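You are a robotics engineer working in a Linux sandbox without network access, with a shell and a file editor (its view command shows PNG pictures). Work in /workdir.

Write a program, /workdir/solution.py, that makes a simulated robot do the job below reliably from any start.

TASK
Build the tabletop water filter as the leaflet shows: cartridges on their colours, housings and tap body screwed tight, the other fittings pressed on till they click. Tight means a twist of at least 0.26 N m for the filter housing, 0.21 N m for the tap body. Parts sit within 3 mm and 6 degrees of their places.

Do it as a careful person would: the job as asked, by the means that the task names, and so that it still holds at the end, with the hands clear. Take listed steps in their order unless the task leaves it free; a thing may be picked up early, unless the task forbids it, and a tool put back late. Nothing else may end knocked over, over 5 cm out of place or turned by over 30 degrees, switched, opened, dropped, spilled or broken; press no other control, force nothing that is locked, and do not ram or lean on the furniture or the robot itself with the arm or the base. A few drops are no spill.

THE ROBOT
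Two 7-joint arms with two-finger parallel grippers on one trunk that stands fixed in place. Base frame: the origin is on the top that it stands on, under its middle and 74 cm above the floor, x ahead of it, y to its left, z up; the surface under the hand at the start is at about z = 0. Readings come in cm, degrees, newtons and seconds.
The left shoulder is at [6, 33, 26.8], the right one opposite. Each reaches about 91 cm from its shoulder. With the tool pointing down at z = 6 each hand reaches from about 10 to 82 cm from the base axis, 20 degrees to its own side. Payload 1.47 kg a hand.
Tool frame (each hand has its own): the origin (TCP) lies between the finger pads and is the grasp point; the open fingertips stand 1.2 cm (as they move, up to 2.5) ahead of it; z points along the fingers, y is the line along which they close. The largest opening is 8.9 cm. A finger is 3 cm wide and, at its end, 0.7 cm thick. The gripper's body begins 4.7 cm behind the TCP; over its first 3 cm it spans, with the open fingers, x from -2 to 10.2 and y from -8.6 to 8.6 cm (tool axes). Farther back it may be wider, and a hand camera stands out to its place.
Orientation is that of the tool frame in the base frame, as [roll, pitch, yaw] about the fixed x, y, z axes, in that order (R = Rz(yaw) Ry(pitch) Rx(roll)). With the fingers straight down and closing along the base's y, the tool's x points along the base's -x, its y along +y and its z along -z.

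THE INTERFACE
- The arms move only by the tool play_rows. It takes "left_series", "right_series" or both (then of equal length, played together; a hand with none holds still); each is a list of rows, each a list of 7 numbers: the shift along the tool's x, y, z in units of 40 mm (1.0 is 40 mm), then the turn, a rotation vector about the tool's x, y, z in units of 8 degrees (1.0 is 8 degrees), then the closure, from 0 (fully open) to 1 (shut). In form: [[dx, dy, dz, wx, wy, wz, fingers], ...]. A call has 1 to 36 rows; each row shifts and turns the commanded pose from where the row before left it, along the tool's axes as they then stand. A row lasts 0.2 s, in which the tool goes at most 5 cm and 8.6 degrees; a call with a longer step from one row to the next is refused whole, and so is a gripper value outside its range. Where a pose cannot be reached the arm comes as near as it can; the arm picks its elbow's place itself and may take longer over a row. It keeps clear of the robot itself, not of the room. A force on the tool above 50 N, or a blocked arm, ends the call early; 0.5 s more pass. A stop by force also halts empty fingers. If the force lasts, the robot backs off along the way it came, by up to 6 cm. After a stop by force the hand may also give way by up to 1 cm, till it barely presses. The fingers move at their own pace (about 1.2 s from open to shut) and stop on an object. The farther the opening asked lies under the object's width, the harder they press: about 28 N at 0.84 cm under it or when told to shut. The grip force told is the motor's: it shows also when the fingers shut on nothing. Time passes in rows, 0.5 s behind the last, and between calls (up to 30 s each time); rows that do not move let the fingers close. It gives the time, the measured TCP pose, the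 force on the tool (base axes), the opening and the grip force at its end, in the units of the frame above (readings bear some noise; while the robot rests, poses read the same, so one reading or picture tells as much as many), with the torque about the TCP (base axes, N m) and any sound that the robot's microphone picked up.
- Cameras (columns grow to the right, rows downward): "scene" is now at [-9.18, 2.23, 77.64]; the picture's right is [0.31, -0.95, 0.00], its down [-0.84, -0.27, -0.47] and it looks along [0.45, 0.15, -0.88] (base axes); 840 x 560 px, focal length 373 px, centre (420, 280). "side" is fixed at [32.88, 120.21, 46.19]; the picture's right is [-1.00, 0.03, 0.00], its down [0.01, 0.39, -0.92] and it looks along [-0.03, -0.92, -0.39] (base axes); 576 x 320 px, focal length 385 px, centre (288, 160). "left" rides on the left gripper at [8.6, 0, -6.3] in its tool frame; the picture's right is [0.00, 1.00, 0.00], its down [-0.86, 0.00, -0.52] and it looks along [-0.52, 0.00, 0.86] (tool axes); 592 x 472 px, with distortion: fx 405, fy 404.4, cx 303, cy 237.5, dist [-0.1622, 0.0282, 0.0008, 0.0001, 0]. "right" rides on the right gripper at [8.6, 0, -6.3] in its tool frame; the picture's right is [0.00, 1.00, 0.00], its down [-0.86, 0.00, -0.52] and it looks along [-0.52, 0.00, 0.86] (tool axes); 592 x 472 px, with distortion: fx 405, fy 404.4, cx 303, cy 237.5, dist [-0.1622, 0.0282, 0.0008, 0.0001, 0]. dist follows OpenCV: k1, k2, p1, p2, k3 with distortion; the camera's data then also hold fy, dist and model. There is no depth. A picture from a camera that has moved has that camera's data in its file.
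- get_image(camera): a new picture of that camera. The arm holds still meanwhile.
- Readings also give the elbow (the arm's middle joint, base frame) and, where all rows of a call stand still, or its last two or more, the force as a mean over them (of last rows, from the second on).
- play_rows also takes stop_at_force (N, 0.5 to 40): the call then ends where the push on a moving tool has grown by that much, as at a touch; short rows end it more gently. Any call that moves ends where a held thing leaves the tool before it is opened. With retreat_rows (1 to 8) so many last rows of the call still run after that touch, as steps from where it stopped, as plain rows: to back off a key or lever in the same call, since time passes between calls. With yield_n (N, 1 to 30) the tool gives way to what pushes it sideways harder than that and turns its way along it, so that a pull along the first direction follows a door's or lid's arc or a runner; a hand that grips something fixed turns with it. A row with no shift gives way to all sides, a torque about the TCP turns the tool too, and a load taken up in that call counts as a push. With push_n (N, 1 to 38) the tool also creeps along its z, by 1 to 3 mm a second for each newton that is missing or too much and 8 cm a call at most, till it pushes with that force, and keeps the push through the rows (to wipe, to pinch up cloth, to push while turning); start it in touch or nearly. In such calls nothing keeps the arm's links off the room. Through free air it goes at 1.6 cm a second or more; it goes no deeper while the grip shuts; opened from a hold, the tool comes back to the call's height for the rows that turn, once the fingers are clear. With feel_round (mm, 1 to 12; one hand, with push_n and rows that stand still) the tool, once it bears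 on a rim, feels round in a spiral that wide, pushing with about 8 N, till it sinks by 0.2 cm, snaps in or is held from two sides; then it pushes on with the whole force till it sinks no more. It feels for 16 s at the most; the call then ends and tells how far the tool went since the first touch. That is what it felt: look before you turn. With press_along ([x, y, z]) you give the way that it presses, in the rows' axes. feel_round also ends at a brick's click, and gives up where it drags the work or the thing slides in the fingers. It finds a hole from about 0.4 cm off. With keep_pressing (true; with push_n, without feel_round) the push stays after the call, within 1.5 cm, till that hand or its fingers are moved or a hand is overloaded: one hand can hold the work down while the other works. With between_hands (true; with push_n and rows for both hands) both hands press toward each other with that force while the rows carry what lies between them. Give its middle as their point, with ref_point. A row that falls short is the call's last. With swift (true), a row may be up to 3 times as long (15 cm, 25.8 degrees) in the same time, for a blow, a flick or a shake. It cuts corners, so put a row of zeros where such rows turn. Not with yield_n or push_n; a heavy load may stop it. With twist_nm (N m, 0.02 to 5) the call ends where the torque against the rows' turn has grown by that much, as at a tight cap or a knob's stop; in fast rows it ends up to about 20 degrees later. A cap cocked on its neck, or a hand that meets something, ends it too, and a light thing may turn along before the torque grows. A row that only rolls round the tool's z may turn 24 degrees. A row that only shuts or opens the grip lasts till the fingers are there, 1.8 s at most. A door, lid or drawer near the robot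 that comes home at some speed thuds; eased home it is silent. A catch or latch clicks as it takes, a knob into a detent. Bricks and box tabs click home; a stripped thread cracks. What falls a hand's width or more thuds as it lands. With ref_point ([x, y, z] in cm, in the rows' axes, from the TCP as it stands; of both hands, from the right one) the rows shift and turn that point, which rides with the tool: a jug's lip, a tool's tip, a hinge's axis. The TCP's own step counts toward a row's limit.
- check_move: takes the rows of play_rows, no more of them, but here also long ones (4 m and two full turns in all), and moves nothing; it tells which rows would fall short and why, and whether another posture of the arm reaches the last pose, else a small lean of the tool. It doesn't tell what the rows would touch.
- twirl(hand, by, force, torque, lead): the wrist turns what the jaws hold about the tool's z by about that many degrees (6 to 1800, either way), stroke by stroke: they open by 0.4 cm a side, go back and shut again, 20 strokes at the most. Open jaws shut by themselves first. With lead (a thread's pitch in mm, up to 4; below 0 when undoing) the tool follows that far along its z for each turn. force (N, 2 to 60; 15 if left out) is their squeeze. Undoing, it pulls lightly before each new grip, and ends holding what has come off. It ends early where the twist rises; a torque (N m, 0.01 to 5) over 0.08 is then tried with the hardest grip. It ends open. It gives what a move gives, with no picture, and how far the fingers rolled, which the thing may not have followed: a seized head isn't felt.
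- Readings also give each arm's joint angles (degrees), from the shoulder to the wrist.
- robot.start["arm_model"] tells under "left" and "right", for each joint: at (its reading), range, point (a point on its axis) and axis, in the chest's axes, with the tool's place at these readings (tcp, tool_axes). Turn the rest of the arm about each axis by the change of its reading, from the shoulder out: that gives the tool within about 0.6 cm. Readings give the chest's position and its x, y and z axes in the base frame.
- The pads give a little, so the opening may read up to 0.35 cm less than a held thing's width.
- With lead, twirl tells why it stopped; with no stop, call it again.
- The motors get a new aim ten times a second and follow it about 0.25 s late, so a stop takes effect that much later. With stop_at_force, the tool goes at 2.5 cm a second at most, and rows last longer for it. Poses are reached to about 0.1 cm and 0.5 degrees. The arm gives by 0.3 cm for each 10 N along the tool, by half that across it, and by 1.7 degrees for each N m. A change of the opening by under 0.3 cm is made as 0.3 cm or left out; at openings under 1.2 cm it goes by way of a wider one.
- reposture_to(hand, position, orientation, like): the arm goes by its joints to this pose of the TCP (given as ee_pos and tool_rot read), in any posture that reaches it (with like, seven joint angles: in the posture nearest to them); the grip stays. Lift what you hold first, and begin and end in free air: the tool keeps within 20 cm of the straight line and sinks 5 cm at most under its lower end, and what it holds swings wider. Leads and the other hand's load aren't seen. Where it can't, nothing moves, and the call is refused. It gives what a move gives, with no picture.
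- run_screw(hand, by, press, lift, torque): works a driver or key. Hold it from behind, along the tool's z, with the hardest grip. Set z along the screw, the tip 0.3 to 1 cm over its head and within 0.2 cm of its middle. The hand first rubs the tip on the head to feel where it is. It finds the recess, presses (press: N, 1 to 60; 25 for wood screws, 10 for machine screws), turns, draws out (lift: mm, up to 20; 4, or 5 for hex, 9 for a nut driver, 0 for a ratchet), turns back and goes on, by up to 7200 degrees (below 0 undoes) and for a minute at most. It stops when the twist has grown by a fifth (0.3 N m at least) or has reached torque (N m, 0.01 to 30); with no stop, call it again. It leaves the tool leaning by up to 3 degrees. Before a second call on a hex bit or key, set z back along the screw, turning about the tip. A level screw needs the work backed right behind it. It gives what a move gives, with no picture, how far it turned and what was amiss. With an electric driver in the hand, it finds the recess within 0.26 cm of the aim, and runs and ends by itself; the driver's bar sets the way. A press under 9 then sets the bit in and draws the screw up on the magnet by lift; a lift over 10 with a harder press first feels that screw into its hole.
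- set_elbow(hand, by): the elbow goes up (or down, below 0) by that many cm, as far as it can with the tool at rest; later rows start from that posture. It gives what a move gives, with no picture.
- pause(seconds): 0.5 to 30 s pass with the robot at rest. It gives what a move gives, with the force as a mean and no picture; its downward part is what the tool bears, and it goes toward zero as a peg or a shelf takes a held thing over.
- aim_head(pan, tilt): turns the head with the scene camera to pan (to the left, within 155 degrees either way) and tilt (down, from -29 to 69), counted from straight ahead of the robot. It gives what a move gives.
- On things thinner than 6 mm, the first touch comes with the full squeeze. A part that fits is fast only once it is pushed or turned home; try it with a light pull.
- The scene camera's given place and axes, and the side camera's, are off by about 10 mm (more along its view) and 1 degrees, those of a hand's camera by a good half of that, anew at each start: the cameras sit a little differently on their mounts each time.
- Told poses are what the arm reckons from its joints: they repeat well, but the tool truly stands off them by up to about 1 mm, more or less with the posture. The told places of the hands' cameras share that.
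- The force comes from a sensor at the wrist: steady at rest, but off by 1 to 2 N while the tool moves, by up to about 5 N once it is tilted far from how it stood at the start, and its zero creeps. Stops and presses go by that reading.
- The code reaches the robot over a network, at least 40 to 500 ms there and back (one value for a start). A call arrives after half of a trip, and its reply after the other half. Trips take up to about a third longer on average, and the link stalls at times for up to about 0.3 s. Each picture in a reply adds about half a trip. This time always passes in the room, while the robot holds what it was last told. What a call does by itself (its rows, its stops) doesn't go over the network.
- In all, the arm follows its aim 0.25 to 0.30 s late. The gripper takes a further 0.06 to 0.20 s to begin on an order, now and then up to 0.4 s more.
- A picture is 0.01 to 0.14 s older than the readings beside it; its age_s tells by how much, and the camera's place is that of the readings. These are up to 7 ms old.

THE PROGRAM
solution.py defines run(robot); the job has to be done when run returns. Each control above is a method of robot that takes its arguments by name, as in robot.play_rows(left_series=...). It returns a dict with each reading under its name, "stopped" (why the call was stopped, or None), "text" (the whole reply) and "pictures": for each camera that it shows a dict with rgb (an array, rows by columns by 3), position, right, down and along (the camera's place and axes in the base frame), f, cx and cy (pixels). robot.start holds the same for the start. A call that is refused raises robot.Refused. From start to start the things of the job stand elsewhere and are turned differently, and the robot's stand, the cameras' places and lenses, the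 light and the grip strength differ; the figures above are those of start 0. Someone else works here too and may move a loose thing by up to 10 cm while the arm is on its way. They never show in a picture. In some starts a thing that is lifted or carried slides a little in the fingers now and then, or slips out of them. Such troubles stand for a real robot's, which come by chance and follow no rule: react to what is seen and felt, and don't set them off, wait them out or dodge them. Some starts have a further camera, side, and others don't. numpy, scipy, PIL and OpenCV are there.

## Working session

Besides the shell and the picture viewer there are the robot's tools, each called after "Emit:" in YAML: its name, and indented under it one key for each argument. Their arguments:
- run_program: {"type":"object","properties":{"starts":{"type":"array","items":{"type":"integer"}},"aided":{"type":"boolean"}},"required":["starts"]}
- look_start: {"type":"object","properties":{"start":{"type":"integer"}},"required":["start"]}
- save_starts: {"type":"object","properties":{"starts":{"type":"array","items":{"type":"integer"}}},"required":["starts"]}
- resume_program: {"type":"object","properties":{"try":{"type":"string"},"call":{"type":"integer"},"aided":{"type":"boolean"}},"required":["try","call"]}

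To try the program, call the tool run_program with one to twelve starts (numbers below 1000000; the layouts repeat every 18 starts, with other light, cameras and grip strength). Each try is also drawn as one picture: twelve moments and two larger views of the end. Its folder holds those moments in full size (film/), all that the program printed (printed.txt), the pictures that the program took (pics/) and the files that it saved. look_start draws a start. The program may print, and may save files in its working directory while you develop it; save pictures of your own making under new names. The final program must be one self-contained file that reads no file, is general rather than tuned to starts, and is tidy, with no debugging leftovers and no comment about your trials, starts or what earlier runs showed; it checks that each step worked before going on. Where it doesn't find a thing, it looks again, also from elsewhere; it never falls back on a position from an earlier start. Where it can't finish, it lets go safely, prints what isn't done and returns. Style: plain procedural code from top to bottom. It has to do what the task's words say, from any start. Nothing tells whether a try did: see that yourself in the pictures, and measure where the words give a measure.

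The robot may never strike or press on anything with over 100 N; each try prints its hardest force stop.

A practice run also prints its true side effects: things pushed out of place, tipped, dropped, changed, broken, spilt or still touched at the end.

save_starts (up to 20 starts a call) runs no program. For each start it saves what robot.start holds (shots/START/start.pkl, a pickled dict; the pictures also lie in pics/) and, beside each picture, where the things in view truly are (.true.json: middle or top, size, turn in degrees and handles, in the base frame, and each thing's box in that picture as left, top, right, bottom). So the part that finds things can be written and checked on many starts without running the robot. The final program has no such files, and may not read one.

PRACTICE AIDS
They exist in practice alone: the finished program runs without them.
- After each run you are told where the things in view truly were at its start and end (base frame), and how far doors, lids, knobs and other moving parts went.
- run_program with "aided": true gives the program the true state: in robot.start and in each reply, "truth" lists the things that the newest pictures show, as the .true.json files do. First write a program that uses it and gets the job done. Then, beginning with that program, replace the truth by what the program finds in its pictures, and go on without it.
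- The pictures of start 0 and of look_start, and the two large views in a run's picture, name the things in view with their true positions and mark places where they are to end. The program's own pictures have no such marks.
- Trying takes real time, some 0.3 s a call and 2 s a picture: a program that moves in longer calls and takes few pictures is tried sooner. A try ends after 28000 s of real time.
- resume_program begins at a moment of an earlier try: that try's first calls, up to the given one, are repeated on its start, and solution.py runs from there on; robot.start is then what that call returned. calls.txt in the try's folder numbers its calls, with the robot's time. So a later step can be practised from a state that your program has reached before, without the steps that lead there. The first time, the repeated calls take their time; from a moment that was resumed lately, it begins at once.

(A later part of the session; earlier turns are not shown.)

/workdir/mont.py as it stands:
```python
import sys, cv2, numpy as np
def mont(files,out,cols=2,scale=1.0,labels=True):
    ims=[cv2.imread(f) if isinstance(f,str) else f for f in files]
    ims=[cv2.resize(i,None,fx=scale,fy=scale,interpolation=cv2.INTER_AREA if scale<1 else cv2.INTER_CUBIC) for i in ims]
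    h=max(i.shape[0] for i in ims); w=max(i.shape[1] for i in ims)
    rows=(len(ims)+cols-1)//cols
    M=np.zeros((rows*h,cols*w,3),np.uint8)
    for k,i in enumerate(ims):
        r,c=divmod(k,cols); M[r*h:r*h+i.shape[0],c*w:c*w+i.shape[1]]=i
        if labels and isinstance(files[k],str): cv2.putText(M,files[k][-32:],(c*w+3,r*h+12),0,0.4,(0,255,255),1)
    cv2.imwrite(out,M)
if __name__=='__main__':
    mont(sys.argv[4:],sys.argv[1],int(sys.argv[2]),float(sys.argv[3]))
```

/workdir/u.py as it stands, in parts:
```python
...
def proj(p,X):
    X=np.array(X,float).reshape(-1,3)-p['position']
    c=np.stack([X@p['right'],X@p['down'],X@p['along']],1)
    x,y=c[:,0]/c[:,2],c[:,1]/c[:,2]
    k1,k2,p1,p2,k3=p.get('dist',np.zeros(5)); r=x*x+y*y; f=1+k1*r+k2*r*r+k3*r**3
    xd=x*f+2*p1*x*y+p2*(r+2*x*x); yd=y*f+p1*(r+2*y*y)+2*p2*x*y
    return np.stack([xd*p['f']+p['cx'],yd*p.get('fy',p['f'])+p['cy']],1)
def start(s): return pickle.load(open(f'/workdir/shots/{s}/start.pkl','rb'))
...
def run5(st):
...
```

```bash
cd /workdir
cat > kin0.py <<'E'
from u import *
def fk(m,q):
    R=np.eye(3);t=np.zeros(3);P=[];A=[]
    for p,a,d in zip(np.array(m['point']),np.array(m['axis']),np.radians(q-np.array(m['at']))):
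        P.append(R@p+t);A.append(R@a); r=Rot.from_rotvec(a/np.linalg.norm(a)*d).as_matrix(); t=t+R@(p-r@p); R=R@r
    o=np.array([0,0,26.8])
    return R@m['tcp']+t+o,R@np.array(m['tool_axes']).T,np.array(P)+o,np.array(A)
def track(m,q,p1,R1,W=np.ones(7),n=20):
    p0,R0,_,_=fk(m,q); rv=Rot.from_matrix(R1@R0.T).as_rotvec()
    for s in np.r_[np.arange(1,n+1)/n,1,1]:
        p,R,P,A=fk(m,q); J=np.vstack([np.cross(A,p-P).T/30,A.T])*W
        e=np.r_[(p0+s*(p1-p0)-p)/30,Rot.from_matrix(Rot.from_rotvec(rv*s).as_matrix()@R0@R.T).as_rotvec()]
        q=q+np.degrees(W*(J.T@np.linalg.solve(J@J.T+1e-5*np.eye(6),e)))
    return q
if __name__=='__main__':
  for st in(2,16):
    m=start(st)['arm_model']['right']; V=run5(st); q=np.array(m['at']); qa=q
    for p in V:
        q=track(m,q,p['tcp'],p['R']); q1=track(m,qa,p['tcp'],p['R']); qa=p['q']
        f=fk(m,p['q'])
        print(p['q'],(q-p['q']).round(0),(q1-p['q']).round(0),(f[0]-p['tcp']).round(2),(p['position']-p['tcp']-p['R']@[8.62,0,-6.35]).round(2))
E
python3 kin0.py
```

```text
[  53.5    7.5   -8.7  103.    18.6   88.1 -138.8] [ 1.  0. -1.  0.  0.  0. -0.] [ 1.  0. -1.  0.  0.  0. -0.] [ 0.08 -0.03  0.01] [-0.14 -0.12  0.  ]
[  56.2   26.2   -7.5   93.6   22.3   78.6 -138.9] [ 0. -0. -0.  0.  0. -0. -0.] [-1. -0.  1.  0. -1. -0.  0.] [ 0.01 -0.02 -0.04] [-0.24 -0.19 -0.03]
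[  48.4    5.5  -11.2  121.8   16.4   73.8 -150.4] [ 3.  0. -3. -0.  0.  0. -0.] [ 2.  0. -2. -0.  0.  0. -0.] [ 0.03 -0.05  0.02] [-0.19 -0.1   0.02]
[  59.6  -12.     7.1  136.4   -3.7   53.5 -111.6] [ 3.  0. -3. -0. -1.  0.  1.] [ 0. -0. -0. -0. -0.  0.  0.] [-0.02  0.01 -0.01] [-0.19 -0.11  0.03]
[ 51.9  -3.2  -0.4 124.2  17.6  58.5 -92.6] [ 4. -0. -3. -0. -0. -0.  0.] [ 1. -0. -1. -0. -0.  0.  0.] [ 0.04 -0.04 -0.04] [-0.16 -0.12 -0.01]
[ 51.4 -16.   -2.4 135.8  22.9  43.3 -55.2] [-0. -0.  0.  0.  0. -0. -0.] [-4. -0.  4. -0.  1.  0. -1.] [ 0.05 -0.03 -0.04] [-0.15 -0.07  0.01]
[ 52.8   9.1   5.9 113.6  -1.4  57.2 -30.5] [ 1. -0. -1. -0.  0. -0. -0.] [ 1. -0. -1. -0.  0. -0. -0.] [-0.   -0.06 -0.04] [-0.18 -0.12 -0.  ]
[ 49.7  -6.1   4.3 130.7  -2.8  40.8  11.1] [ 1. -0. -1.  0. -0. -0.  0.] [ 1. -0. -1.  0. -0. -0.  0.] [ 0.06 -0.03  0.02] [-0.18 -0.08  0.01]
[ 42.6 -15.2  20.2 133.1 -25.7  50.4  77.3] [ 2.  0. -2. -0. -1.  0.  1.] [ 1.  0. -1. -0. -0.  0.  0.] [ 0.02 -0.03  0.03] [-0.14 -0.09  0.04]
[ 43.7   8.   26.4 124.6 -42.9  46.5  99.4] [ 3. -0. -3.  0.  0. -0. -0.] [ 1.  0. -1.  0.  0. -0. -0.] [-0.02 -0.    0.04] [-0.14 -0.17  0.06]
[ 42.4 -21.6  15.  155.9 -33.1  33.9  83.2] [ 1.  0. -1. -0. -0.  0.  0.] [-2. -0.  2.  0.  1. -0. -1.] [-0.01 -0.01  0.01] [-0.2  -0.07 -0.01]
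[ 38.8  -1.2  21.4 117.6 -20.1  70.2 113. ] [ 2.  0. -2.  0. -0.  0.  0.] [ 1.  0. -1.  0. -0.  0.  0.] [0.   0.01 0.01] [-0.15 -0.07 -0.02]
[ 41.9  13.2  20.5  99.  -15.8  91.4 155.6] [ 2. -0. -2.  0.  0. -0. -0.] [-0. -0.  0.  0.  0. -0. -0.] [ 0.06 -0.03  0.01] [-0.14 -0.1   0.04]
[  94.5   12.8  -57.4  102.3   25.4   92.2 -147.9] [ 1.  0. -1. -0.  0.  0. -0.] [ 1.  0. -1. -0.  0.  0. -0.] [-0.    0.06  0.03] [-0.08  0.15  0.01]
[  85.3   34.1  -48.4   93.1   39.6   87.2 -152.7] [ 1.  0. -1. -0.  1.  0. -0.] [ 0.  0. -0. -0.  0.  0. -0.] [ 0.02 -0.01 -0.  ] [-0.11  0.12  0.02]
[  92.6   12.5  -60.9  120.    23.4   77.9 -159.9] [ 1.  0. -2. -0.  0.  0. -0.] [ 0. -0. -0. -0. -0. -0. -0.] [-0.06  0.03 -0.04] [-0.09  0.19  0.02]
[ 102.1  -17.2  -36.6  137.8  -17.8   55.5 -103.3] [ 1. -0. -1. -0. -0.  0.  0.] [-0. -0. -0. -0.  0. -0.  0.] [-0.03 -0.01 -0.04] [-0.07  0.12  0.  ]
[ 96.8  -5.4 -47.  124.7  13.   58.3 -92.1] [ 4. -0. -3.  0. -1. -0.  1.] [ 2. -0. -2.  0. -0. -0.  0.] [0.02 0.01 0.01] [-0.15  0.07 -0.  ]
[ 85.6 -21.4 -37.4 136.8   5.2  41.6 -45.2] [ 1. -0. -1.  0. -1. -0.  1.] [-1.  0.  1.  0.  1. -0. -1.] [-0.02 -0.01 -0.06] [-0.11  0.12 -0.02]
[ 88.3   9.5 -34.  114.9   6.3  57.3 -38.8] [ 2.  0. -2. -0.  1.  0. -0.] [ 1.  0. -1. -0.  0.  0. -0.] [-0.01 -0.    0.02] [-0.12  0.07  0.03]
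[ 90.1  -9.1 -38.2 131.8 -11.1  40.9  14. ] [-1.  0.  1.  0.  0. -0. -0.] [-3.  0.  3.  0.  1. -0. -1.] [ 0.07 -0.04  0.03] [-0.05  0.13 -0.  ]
[ 77.9 -16.3 -15.7 133.9 -36.4  53.8  82.5] [ 1. -0. -1. -0. -0.  0.  0.] [ 2. -0. -2. -0. -1.  0.  0.] [ 0.03 -0.06 -0.01] [-0.07  0.15  0.  ]
[ 78.2   5.2 -12.2 127.9 -38.4  41.9  94. ] [ 3.  0. -3.  0.  0. -0. -0.] [ 2.  0. -2. -0.  0. -0. -0.] [-0.03 -0.05 -0.03] [-0.12  0.09 -0.04]
[ 73.2 -22.8 -19.8 155.6 -50.8  40.   91.9] [ 1. -0. -0. -0. -0.  0.  0.] [-2.  0.  2.  0.  1. -1. -1.] [ 0.04 -0.07 -0.05] [-0.02  0.11 -0.01]
[ 73.1  -2.6 -15.7 119.3 -21.4  69.1 111.2] [ 3.  0. -3. -0. -0.  0.  0.] [ 2.  0. -2. -0. -0.  0.  0.] [-0.06  0.02  0.03] [-0.1   0.09  0.01]
[ 76.5  11.5 -20.6 101.3  -9.8  89.  147.7] [-1.  0.  1. -0. -0.  0.  0.] [-3. -0.  4. -0. -1.  0.  1.] [-0.04 -0.02  0.03] [-0.06  0.08 -0.03]
```

```bash
cd /workdir
cat > ov.py <<'E'
from kin0 import *
def balls(m,q,side):
    p,R,P,A=fk(m,q); z=np.array([0,0,1.]); b=P[0]*[1,1,0]; s=side
    up=(P[2]-P[1])/np.linalg.norm(P[2]-P[1]); fore=A[4]*np.sign(A[4]@(P[4]-P[3]))
    L=[(b+z*k,5.2) for k in(3,8,13)]+[(b+z*18,5.5)]
    L+=[(P[1]+A[1]*k,6) for k in(-5,0,5,10)]
    L+=[(P[1]+up*k,5.5) for k in(8,14,20,26)]
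    L+=[(P[3]+A[3]*k,5.5) for k in(-4,0,4,8)]
    L+=[(P[4]-fore*k,5) for k in(0,6,12,18,24,30)]
    L+=[(p-R[:,2]*k,4.5) for k in(10,15,20,25)]+[(p+R@[8.6,0,-7],2.5)]
    return L
out=[]
for st,cam in((10,'scene'),(2,'scene'),(10,'side'),(12,'side')):
    r=start(st); p=r['pictures'][cam]; k=1 if cam=='scene' else 1.45; im=cv2.resize(bgr(p,False),None,fx=k,fy=k)
    for h in('left','right'):
        for c,rad in balls(r['arm_model'][h],np.array(r[h+'_joint angles']),h):
            d=c-p['position']; n=np.linalg.norm(d); u=np.cross(d,[0,0,1.]);u/=np.linalg.norm(u);v=np.cross(d/n,u);a=np.linspace(0,6.3,24)[:,None]
            cv2.polylines(im,[(proj(p,c+rad*(u*np.cos(a)+v*np.sin(a)))*k).astype(np.int32)],True,(0,0,255) if h=='left' else (255,0,0))
    out.append(im)
mont(out,'v/a.png',2)
E
python3 ov.py
```

```text
(no output)
```

View /workdir/v/a.png

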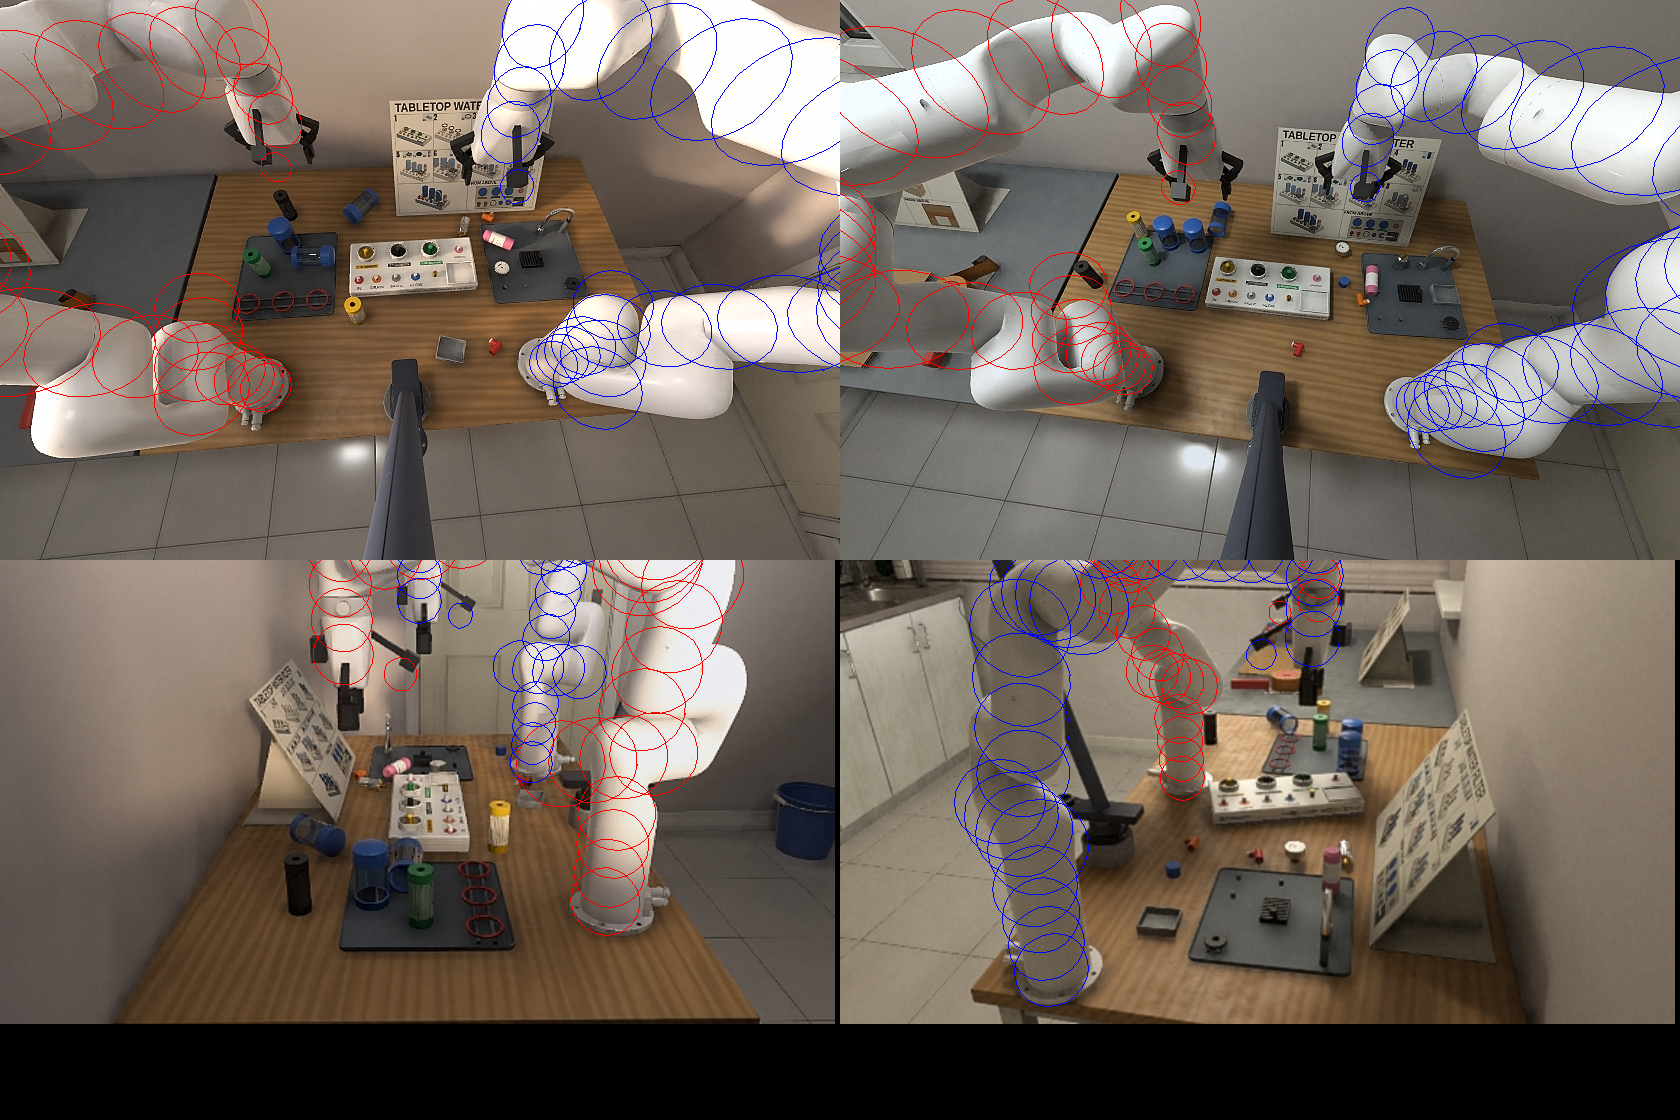

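```bash
cd /workdir && mkdir -p src
cat > src/10_head.py <<'E'
"""Builds the tabletop water filter as its leaflet shows.

Lengths are in cm and angles in degrees. Poses are 4 x 4 matrices in the robot's base frame.
"""
import cv2
import numpy as np
from scipy.ndimage import map_coordinates
from scipy.optimize import least_squares
from scipy.spatial.transform import Rotation

HANDS = ("left", "right")
SIDE = {"left": 1, "right": -1}
OTHER = {"left": "right", "right": "left"}
FULL_OPEN = 8.89
UP = np.array([0.0, 0.0, 1.0])

S = {}  # all that the program knows at the moment


class Trouble(Exception):
    """A step did not work."""


# ---------------------------------------------------------------- poses

def turn(axis, degrees):
    """The pose that turns about an axis through the origin."""
    x, y, z = np.asarray(axis, float) / np.linalg.norm(axis)
    k = np.array([[0, -z, y], [z, 0, -x], [-y, x, 0]])
    pose = np.eye(4)
    pose[:3, :3] += np.sin(np.radians(degrees)) * k + (1 - np.cos(np.radians(degrees))) * k @ k
    return pose


def shift(x, y, z):
    pose = np.eye(4)
    pose[:3, 3] = x, y, z
    return pose


def placed(x, y, z, yaw=0.0):
    return shift(x, y, z) @ turn(UP, yaw)


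def raised(pose, height):
    return shift(0, 0, height) @ pose


def inverse(pose):
    back = np.eye(4)
    back[:3, :3] = pose[:3, :3].T
    back[:3, 3] = -pose[:3, :3].T @ pose[:3, 3]
    return back


def carry(pose, points):
    return points @ pose[:3, :3].T + pose[:3, 3]


def nudged(pose, change):
    """The pose shifted by change[:3] and turned by the rotation vector change[3:], in its own axes."""
    step = shift(*change[:3])
    step[:3, :3] = cv2.Rodrigues(np.radians(np.asarray(change[3:], float)))[0]
    return pose @ step


def turn_vector(matrix):
    return np.degrees(cv2.Rodrigues(np.ascontiguousarray(matrix[:3, :3]))[0].ravel())


def wrap(degrees):
    return (degrees + 180) % 360 - 180


def bearing(vector):
    return np.degrees(np.arctan2(vector[1], vector[0]))


def heading(degrees):
    return np.array([np.cos(np.radians(degrees)), np.sin(np.radians(degrees)), 0.0])


def pointing_down(point, yaw, tilt=0.0):
    """A tool pose with the camera's side toward yaw; tilt lifts that side."""
    return placed(*point, yaw) @ turn((0, 1, 0), -tilt) @ np.diag([1.0, -1.0, -1.0, 1.0])

E
cat > src/20_arm.py <<'E'

# ---------------------------------------------------------------- the robot's shape

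def tool(hand):
    pose = shift(*S["reading"][hand + "_ee_pos"])
    pose[:3, :3] = Rotation.from_euler("xyz", S["reading"][hand + "_tool_rot"], degrees=True).as_matrix()
    return pose


def joints(hand):
    return np.array(S["reading"][hand + "_joint angles"], float)


def opening(hand):
    return S["reading"][hand + "_opening"]


def force(hand):
    return np.array(S["reading"][hand + "_contact_force"], float)


def fingertip(width):
    """How far the fingertips stand ahead of the TCP at this opening."""
    return np.sqrt(5.5 ** 2 - (width / 2 - 0.9) ** 2) - 3.0


def learn_arms(start):
    for hand in HANDS:
        model = start["arm_model"][hand]
        chest = np.array(start["chest position"], float)
        axes = np.array(model["axis"], float)
        axes /= np.linalg.norm(axes, axis=1)[:, None]
        rest = shift(*(model["tcp"] + chest))
        rest[:3, :3] = Rotation.from_matrix(np.array(model["tool_axes"]).T).as_matrix()
        cross = np.array([[[0, -z, y], [z, 0, -x], [-y, x, 0]] for x, y, z in axes])
        S[hand] = {"at": np.array(model["at"]), "range": np.array(model["range"]), "rest": rest,
                   "points": np.array(model["point"]) + chest, "axes": axes, "cross": cross,
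                   "grip": FULL_OPEN, "load": None}


def forward(hand, angles):
    """The tool's pose and each joint's point and axis at these joint angles."""
    arm = S[hand]
    change = np.radians(angles - arm["at"])[:, None, None]
    turns = np.eye(3) + np.sin(change) * arm["cross"] + (1 - np.cos(change)) * (arm["cross"] @ arm["cross"])
    steps = np.zeros((7, 4, 4))
    steps[:, :3, :3], steps[:, 3, 3] = turns, 1
    steps[:, :3, 3] = arm["points"] - np.einsum("nij,nj->ni", turns, arm["points"])
    for k in range(1, 7):
        steps[k] = steps[k - 1] @ steps[k]
    points = np.einsum("nij,nj->ni", steps[:, :3, :3], arm["points"]) + steps[:, :3, 3]
    return steps[6] @ arm["rest"], points, np.einsum("nij,nj->ni", steps[:, :3, :3], arm["axes"])


def solve(hand, angles, goal, rounds=6):
    """The joint angles nearest to the given ones that reach the goal, or None."""
    for _ in range(rounds):
        pose, points, axes = forward(hand, angles)
        miss = np.r_[(goal[:3, 3] - pose[:3, 3]) / 30, np.radians(turn_vector(goal @ pose.T * 0 + goal @ inverse(pose)))]
        size = np.linalg.norm(miss)
        if size < 0.004:
            return angles
        arms = (pose[:3, 3] - points) / 30
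        sweep = axes[:, [1, 2, 0]] * arms[:, [2, 0, 1]] - axes[:, [2, 0, 1]] * arms[:, [1, 2, 0]]
        jacobian = np.hstack([sweep, axes])
        step = jacobian @ np.linalg.solve(jacobian.T @ jacobian + 5e-4 * np.eye(6), miss)
        angles = angles + np.degrees(step * min(1, 0.5 / np.abs(step).max()))
    return None


def joint_margin(hand, angles):
    low, high = S[hand]["range"].T
    return min((angles - low).min(), (high - angles).min())


def arm_balls(hand, angles):
    """Balls (x, y, z, radius) that hold the arm: 9 for column and shoulder, 7 to the elbow, 9 to the flange."""
    pose, points, axes = forward(hand, angles)
    shoulder, elbow, wrist = points[1], points[3], points[4]
    upper = (points[2] - shoulder) / np.linalg.norm(points[2] - shoulder)
    fore = axes[4] * np.sign(axes[4] @ (wrist - elbow))
    bulge = -SIDE[hand] * axes[1]
    balls = [(shoulder - UP * 24.8, 6.0), (shoulder - UP * 19, 5.0), (shoulder - UP * 14, 5.0),
             (shoulder - UP * 9, 5.3), (shoulder - UP * 3, 5.5), (shoulder, 5.8),
             (shoulder + 7 * bulge, 6.0), (shoulder + 8 * bulge + 7 * upper, 5.5),
             (shoulder + 6 * bulge + 13 * upper, 5.5)]
    balls += [(shoulder + k * upper, 5.5) for k in (12, 18, 24)]
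    balls += [(elbow + k * axes[3], 5.5) for k in (-5, 0, 5)] + [(wrist - 30 * fore, 5.5)]
    balls += [(wrist - k * fore, 5.0) for k in (24, 18, 12, 6, 0)]
    balls += [((wrist + pose[:3, 3] - 24.7 * pose[:3, 2]) / 2, 5.0)]
    balls += [(pose[:3, 3] - k * pose[:3, 2], 4.4) for k in (25, 20, 15)]
    return pose, np.array([[*centre, radius] for centre, radius in balls])


MAST = np.array([[0, 0, 2, 6.8], [0, 0, 6, 6.5], [0, 0, 10, 6.0], [5, 0, 10.5, 3.5]]
                + [[-0.15 * k, 0, 11 + k, 3.5] for k in range(5, 66, 5)], float)


def gripper_points(width):
    """Points on the gripper's skin in the tool frame: those of the fingers, and those of the rest."""
    tip, half = fingertip(width), width / 2
    fingers = [(x, side * (half + out), tip - back)
               for back, thick in ((0, 0.7), (0.7, 0.75), (1.5, 0.85), (2.5, 1.0), (3.5, 1.25), (4.6, 1.9))
               for x in (-1.5, -0.75, 0, 0.75, 1.5) for out in (0, thick) for side in (-1, 1)]
    rest = [(x, side * (half + out), tip - back)
            for back, out in ((5.4, 2.9), (6.1, 3.6), (7.0, 4.1), (8.5, 4.1), (6.1, 2.0))
            for x in (-1.7, 0, 1.7) for side in (-1, 1)]
    rest += [(x, y, -4.7) for x in (-2, 0, 2) for y in (-3, -1.5, 0, 1.5, 3)]
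    for z, wide, long in ((-7.7, 2.4, 5.0), (-9.5, 3.3, 5.2), (-12, 3.9, 4.6)):
        rest += [(wide * np.cos(a), long * np.sin(a), z) for a in np.radians(np.arange(0, 360, 22.5))]
    rest += [(x, y, z) for x, z in ((7.2, -7.2), (8.7, -6.0), (10.2, -5.0), (10.8, -7.0), (8.5, -8.8))
             for y in (-1.8, 0, 1.8)]
    rest += [(x, 0, z) for x, z in ((6.5, -9.5), (5.0, -11.0))]
    return np.array(fingers, float), np.array(rest, float)


def hand_points(width, load=None):
    return np.vstack(gripper_points(width) + (() if load is None else (load,)))


def standing_balls(hand, angles):
    """Balls round an arm that stands still, with its gripper."""
    pose, balls = arm_balls(hand, angles)
    spots = np.array([(0, 0, -9, 5), (0, 5, -5, 4), (0, -5, -5, 4), (0, 4, 0, 2.5), (0, -4, 0, 2.5), (9, 0, -7, 3)], float)
    return np.vstack([balls, np.c_[carry(pose, spots[:, :3]), spots[:, 3]]])


def self_gap(hand, angles, points, others):
    """The least distance of the arm and the given tool points from the rest of the robot, and the arm's balls."""
    pose, balls = arm_balls(hand, angles)
    skin = carry(pose, points)
    fixed = np.vstack([others, balls[:12]])
    gap = (np.linalg.norm(skin[:, None] - fixed[:, :3], axis=2) - fixed[:, 3]).min()
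    for moving, still in ((balls[9:], others), (balls[19:], balls[:9])):
        apart = np.linalg.norm(moving[:, None, :3] - still[:, :3], axis=2) - moving[:, 3:] - still[:, 3]
        gap = min(gap, apart.min())
    return gap, balls

E
sed -i 's/turn_vector(goal @ pose.T \* 0 + goal @ inverse(pose))/turn_vector(goal @ inverse(pose))/' src/20_arm.py
cat > src/30_move.py <<'E'

# ---------------------------------------------------------------- moving

CELL, MAP_CORNER, MAP_SHAPE = 0.25, np.array([-60.0, -120.0]), (640, 960)
TRAVEL_HEIGHT = 12.5  # what travels stays above every loose thing


def cells(points):
    index = ((points[..., :2] - MAP_CORNER) / CELL).astype(int)
    return np.clip(index[..., 0], 0, MAP_SHAPE[0] - 1), np.clip(index[..., 1], 0, MAP_SHAPE[1] - 1)


def widened(heights, margin):
    size = 2 * int(round(margin / CELL)) + 1
    return cv2.dilate(heights, cv2.getStructuringElement(cv2.MORPH_ELLIPSE, (size, size)))


def headroom(heights, points):
    """How far the points stay above the height map at the least (over the last axis of a stack)."""
    return (points[..., 2] - heights[cells(points)]).min(axis=-1)


def polar(hand, pose):
    """A pose as bearing and distance from the shoulder, height, lean (two numbers) and yaw, both from the bearing."""
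    offset = pose[:3, 3] - S[hand]["points"][1]
    local = turn(UP, -bearing(offset)) @ pose
    lean = np.cross(-UP, local[:3, 2])
    angle = np.degrees(np.arctan2(np.linalg.norm(lean), -local[2, 2]))
    lean *= angle / max(np.linalg.norm(lean), 1e-9)
    yaw = bearing((nudged(np.eye(4), np.r_[0, 0, 0, -lean]) @ local)[:3, 0])
    return np.array([bearing(offset), np.hypot(*offset[:2]), pose[2, 3], lean[0], lean[1], yaw])


def from_polar(hand, values):
    around, distance, height, lean_x, lean_y, yaw = values
    x, y, _ = S[hand]["points"][1] + distance * heading(around)
    return nudged(placed(x, y, height, around), (0, 0, 0, lean_x, lean_y, 0)) @ pointing_down((0, 0, 0), yaw)


def line(start, goal, step=4.8):
    """Poses on the straight way to the goal, a row apart."""
    way, rotation = goal[:3, 3] - start[:3, 3], turn_vector(inverse(start) @ goal)
    count = int(np.ceil(max(np.linalg.norm(way) / step, np.linalg.norm(rotation) / 8.4, 1)))
    return [shift(*(way * k / count)) @ nudged(start, np.r_[0, 0, 0, rotation * k / count])
            for k in range(1, count + 1)]


def arc(hand, first, last, bow):
    """Poses on a way round the shoulder between two polar places, a row apart; bow widens its middle."""
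    def at(part):
        return from_polar(hand, first + part * (last - first) + [0, bow * np.sin(np.pi * part), 0, 0, 0, 0])
    parts = np.linspace(0, 1, 13)
    poses = [at(part) for part in parts]
    rows = [max(np.linalg.norm(b[:3, 3] - a[:3, 3]) / 4.6, np.linalg.norm(turn_vector(inverse(a) @ b)) / 8.1) + 1e-6
            for a, b in zip(poses, poses[1:])]
    total = np.r_[0, np.cumsum(rows)]
    return [at(part) for part in np.interp(np.linspace(0, total[-1], int(total[-1]) + 2), total, parts)]


def follow(hand, angles, poses, points, others, heights, gap=1.0):
    """The joint angles after going through the poses, or None where the arm cannot or would touch something."""
    for pose in poses:
        angles = solve(hand, angles, pose)
        if angles is None or joint_margin(hand, angles) < 4:
            return None
        apart, balls = self_gap(hand, angles, points, others)
        if apart < gap or headroom(heights, balls[12:, :3] - balls[12:, 3:] * UP) < 0.5:
            return None
    return angles


def rest_of_robot(hand):
    return np.vstack([MAST, standing_balls(OTHER[hand], joints(OTHER[hand]))])


def route(hand, start, angles, goal, points, room, others):
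    """A free way up, round and down to the goal: its poses and the joint angles at its end, or None."""
    first, last = polar(hand, start), polar(hand, goal)
    roll_sense = np.sign(S[hand]["axes"][6] @ S[hand]["rest"][:3, 2])
    change = wrap(last[5] - first[5]) + np.array([0, 360, -360])
    change = change[np.argsort(np.abs(angles[6] - roll_sense * change))[:2]]
    short = np.linalg.norm(goal[:2, 3] - start[:2, 3]) < 6
    for twist in sorted(change[np.abs(angles[6] - roll_sense * change) < 215], key=abs):
        last[5] = first[5] + twist
        for bow, extra in ((0, 0), (12, 0), (0, 8), (-10, 0), (20, 6)):
            level = arc(hand, first, last, bow)
            swept = np.array([carry(pose, points) for pose in level])
            floor = np.maximum(room["wide"][cells(swept)] + 1.5, 0 if short else TRAVEL_HEIGHT)
            lift = (floor - swept[..., 2]).max(axis=1)
            lift = np.maximum(lift, 0) + extra
            tops = np.array([pose[2, 3] for pose in level]) + lift
            tops = np.minimum(np.maximum.accumulate(tops), np.maximum.accumulate(tops[::-1])[::-1])
            for k in range(1, len(tops)):
                tops[k] = max(tops[k], tops[k - 1] - 1.2)
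                tops[-k - 1] = max(tops[-k - 1], tops[-k] - 1.2)
            poses = [start]
            for pose in [raised(pose, top - pose[2, 3]) for pose, top in zip(level, tops)] + [goal]:
                if np.abs(pose - poses[-1]).max() > 1e-3:
                    poses += line(poses[-1], pose, 4.95)
            end = follow(hand, angles, poses[1:], points[::3], others, room["widest"])
            if end is not None:
                return poses[1:] or [goal], end
    return None


def command(name, **arguments):
    """Calls one of the robot's controls and keeps its readings."""
    S["reading"] = getattr(S["robot"], name)(**arguments)
    return S["reading"]


def rows_through(start, poses, width):
    rows = []
    for pose in poses:
        step = inverse(start) @ pose
        closure = np.clip(1 - width / FULL_OPEN, 0, 1)
        rows.append([float(value) for value in (*step[:3, 3] / 4, *turn_vector(step) / 8, closure)])
        start = pose
    return rows


def play(hand, poses, **options):
    """Takes the tool through the poses; returns why it stopped early, or None."""
    for first in range(0, len(poses), 34):
        part = poses[first:first + 34]
        part = line(tool(hand), part[0], 4.98) + part[1:]
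        reply = command("play_rows", **{hand + "_series": rows_through(tool(hand), part, S[hand]["grip"])}, **options)
        if reply["stopped"]:
            return reply["stopped"]
    return None


def travel(hand, goal):
    """Takes the tool to the goal through free air."""
    points = hand_points(max(S[hand]["grip"], opening(hand)), S[hand]["load"])
    way = route(hand, tool(hand), joints(hand), goal, points, S["room"], rest_of_robot(hand))
    if way is None:
        raise Trouble("no free way for the %s hand" % hand)
    stopped = play(hand, way[0])
    if stopped or np.linalg.norm(tool(hand)[:3, 3] - goal[:3, 3]) > 0.6:
        raise Trouble("the %s hand did not get there: %s" % (hand, stopped))

E
cat > dev.py <<'E'

# ---- development recorder
import pickle as _pk, time as _tm, os as _os
class _Rec:
    def __init__(s, robot):
        s._r=robot; s.start=robot.start; s.Refused=robot.Refused; s.n=0; s.f=open('log.pkl','wb'); _pk.dump(('start',{},robot.start,0),s.f); s.t=_tm.process_time()
    def __getattr__(s, name):
        def f(**kw):
            cpu=_tm.process_time()-s.t
            try: r=getattr(s._r,name)(**kw)
            except s.Refused as e:
                _pk.dump((name,kw,str(e),cpu),s.f); s.f.flush(); s.n+=1; s.t=_tm.process_time(); raise
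            _pk.dump((name,kw,r,cpu),s.f); s.f.flush(); s.n+=1; s.t=_tm.process_time(); return r
        return f
E
cat > build.py <<'E'
import sys,glob
src=''.join(open(f).read().rstrip('\n')+'\n\n' for f in sorted(glob.glob('/workdir/src/*.py'))).rstrip('\n')+'\n'
open('/workdir/core.py','w').write(src)
if len(sys.argv)>1: src+=open('/workdir/dev.py').read()+'\n'+open(sys.argv[1]).read()
if len(sys.argv)>1 or '--final' in sys.argv or True: open('/workdir/solution.py','w').write(src)
E
mkdir -p x && cat > x/survey.py <<'E'
def lookout(hand,around,distance=40,height=40,tilt=18):
    return from_polar(hand,[SIDE[hand]*around,distance,height,0,0,0])@turn((0,1,0),tilt)
def flat_room():
    H=np.zeros(MAP_SHAPE,np.float32); x=MAP_CORNER[0]+CELL*np.arange(MAP_SHAPE[0])
    H[:]=np.where(x>74,200,np.clip((x-47)*1.45,0,30))[:,None]
    return {'wide':widened(H,2),'widest':widened(H,5)}
def run(robot):
    robot=_Rec(robot); S.clear(); S.update(robot=robot,reading=robot.start); learn_arms(robot.start); S['room']=flat_room()
    for hand,around in [('right',110),('left',-55),('left',0),('left',55),('left',110),('right',55),('right',0),('right',-55)]:
        travel(hand,lookout(hand,around)); robot.get_image(camera=hand)
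    b=[t for t in robot.start['truth'] if t['name']=='filter base'][0]; c=np.array(b['centre'])
    for hand in ('right','left'):
        a=bearing(c-S[hand]['points'][1])
        for yaw in (0,110,-110):
            travel(hand,pointing_down((c[0],c[1],21),a+yaw,0)); robot.get_image(camera=hand)
        if hand=='right': travel(hand,lookout(hand,70))
E
python3 build.py x/survey.py
cat > fake.py <<'E'
# kinematic stand-in for the robot, to try motion plans offline
import numpy as np,copy,pickle
from scipy.spatial.transform import Rotation
class Fake:
    class Refused(Exception): pass
    def __init__(s,M,start):
        s.M=M; s.start=start; s.r={k:v for k,v in start.items() if k!='pictures'}; s.t=0; s.calls=0
    def play_rows(s,**kw):
        M=s.M; s.r=dict(s.r); s.calls+=1
        for h in M.HANDS:
            rows=kw.get(h+'_series')
            if not rows: continue
            assert len(rows)<=36,len(rows)
            q=np.array(s.r[h+'_joint angles'],float); T=M.shift(*s.r[h+'_ee_pos']); T[:3,:3]=Rotation.from_euler('xyz',s.r[h+'_tool_rot'],degrees=True).as_matrix()
            for r in rows:
                r=np.array(r); assert np.linalg.norm(r[:3])*4<=5.0 and (np.linalg.norm(r[3:6])*8<=8.6 or (abs(r[:5]).max()<1e-6 and abs(r[5])<=3)),r
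                T=M.nudged(T,np.r_[r[:3]*4,r[3:6]*8]); q2=M.solve(h,q,T,20); assert q2 is not None; q=q2
            s.r[h+'_ee_pos']=list(T[:3,3]); s.r[h+'_tool_rot']=list(Rotation.from_matrix(T[:3,:3]).as_euler('xyz',degrees=True)); s.r[h+'_joint angles']=list(q)
            s.r[h+'_opening']=(1-rows[-1][6])*8.89; s.t+=.2*len(rows)+.7
        s.r['t']=s.t; return s.r
    def get_image(s,camera): s.t+=.3; return {'pictures':{}}
E
cat > t1.py <<'E'
import solution as M,time,json,os
from u import *
from fake import Fake
os.chdir('/tmp')
for s in range(18):
    st=start(s); st['truth']=json.load(open(f'/workdir/shots/{s}/pics/000_scene.true.json'))['things']; f=Fake(M,st); t=time.time()
    try: M.run(f); print(s,'ok',round(f.t,1),round(time.time()-t,2),M.joints('left').round(),M.joints('right').round())
    except M.Trouble as e: print(s,e,f.calls)
print(M.lookout('left',0).round(2))
E
python3 t1.py
```

```text
0 ok 67.2 0.36 [  38.  -26.  -16.  144.   -8.   61. -103.] [-26. -35. -31. 120. -23.  74.  19.]
1 ok 58.7 0.34 [  34.    2.   27.  118.   -1.   60. -109.] [-52. -30. -13. 121.  -9.  70.   7.]
2 ok 64.2 0.35 [  55.  -13.   -6.  133.   -2.   59. -109.] [-25. -35. -31. 120. -23.  74.  19.]
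3 ok 59.3 0.34 [ 34.  31.  38.  85. -19.  71. -98.] [-57. -29.  -9. 121.  -6.  70.   5.]
4 ok 58.5 0.34 [  18.    9.   40.  112.   -6.   62. -105.] [-43. -31. -19. 121. -13.  71.  11.]
5 ok 64.2 0.34 [  35.   -6.   25.  126.    3.   59. -112.] [-23. -36. -32. 120. -24.  74.  20.]
6 ok 64.2 0.37 [  37.  -11.   19.  131.    4.   59. -113.] [-26. -35. -31. 120. -23.  74.  19.]
7 ok 66.8 0.37 [  34.  -25.    9.  144.    4.   61. -114.] [-31. -34. -28. 121. -20.  73.  17.]
8 ok 59.3 0.38 [  16.    8.   43.  113.   -6.   61. -106.] [-56. -29. -10. 121.  -7.  70.   6.]
9 ok 64.2 0.41 [  41.  -22.    8.  142.    3.   60. -113.] [-24. -36. -32. 120. -24.  74.  20.]
10 ok 64.2 0.36 [  74.   -1.  -21.  121.   -0.   60. -110.] [-21. -37. -33. 120. -25.  75.  21.]
11 ok 59.7 0.33 [  28.    8.   30.  112.   -4.   62. -107.] [-65. -29.  -4. 121.  -2.  69.   2.]
12 ok 67.4 0.36 [ 34. -45. -16. 156. -12.  69. -98.] [-22. -36. -32. 120. -25.  75.  21.]
13 ok 67.2 0.39 [  34.  -41.  -13.  154.   -9.   66. -102.] [-31. -34. -27. 121. -20.  73.  17.]
14 ok 64.2 0.41 [  46.  -12.    9.  133.    2.   59. -112.] [-14. -40. -37. 120. -30.  77.  25.]
15 ok 64.2 0.38 [  25.   -7.   32.  127.    4.   59. -113.] [ -2. -46. -41. 119. -38.  83.  32.]
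16 ok 64.0 0.41 [  38.   -8.   10.  129.    2.   59. -111.] [-10. -41. -38. 119. -33.  79.  27.]
17 ok 64.2 0.38 [  38.   -8.   21.  128.    3.   59. -113.] [-14. -40. -37. 120. -30.  77.  25.]
[[ 0.95  0.    0.31 46.  ]
 [ 0.   -1.    0.   32.98]
 [ 0.31  0.   -0.95 40.  ]
 [ 0.    0.    0.    1.  ]]
```

```bash
cd /workdir
python3 - <<'E'
s=open('x/survey.py').read()
s=s.replace("def run(robot):","""_play=play
def play(hand,poses,**o):
    if len(poses)>7 and hand=='left':
        poses=poses[::-2][::-1]
        r=command('play_rows',**{hand+'_series':rows_through(tool(hand),poses,S[hand]['grip'])},swift=True)
        return r['stopped']
    return _play(hand,poses,**o)
def run(robot):
    t0=_tm.time()""")
s+="    print(S['reading']['t'],round(_tm.time()-t0))\n"
open('x/survey.py','w').write(s)
E
python3 build.py x/survey.py; (sleep 500; top -bn1 | head -15 > /tmp/top.txt) > /dev/null 2>&1 &
```

```text
(no output)
```

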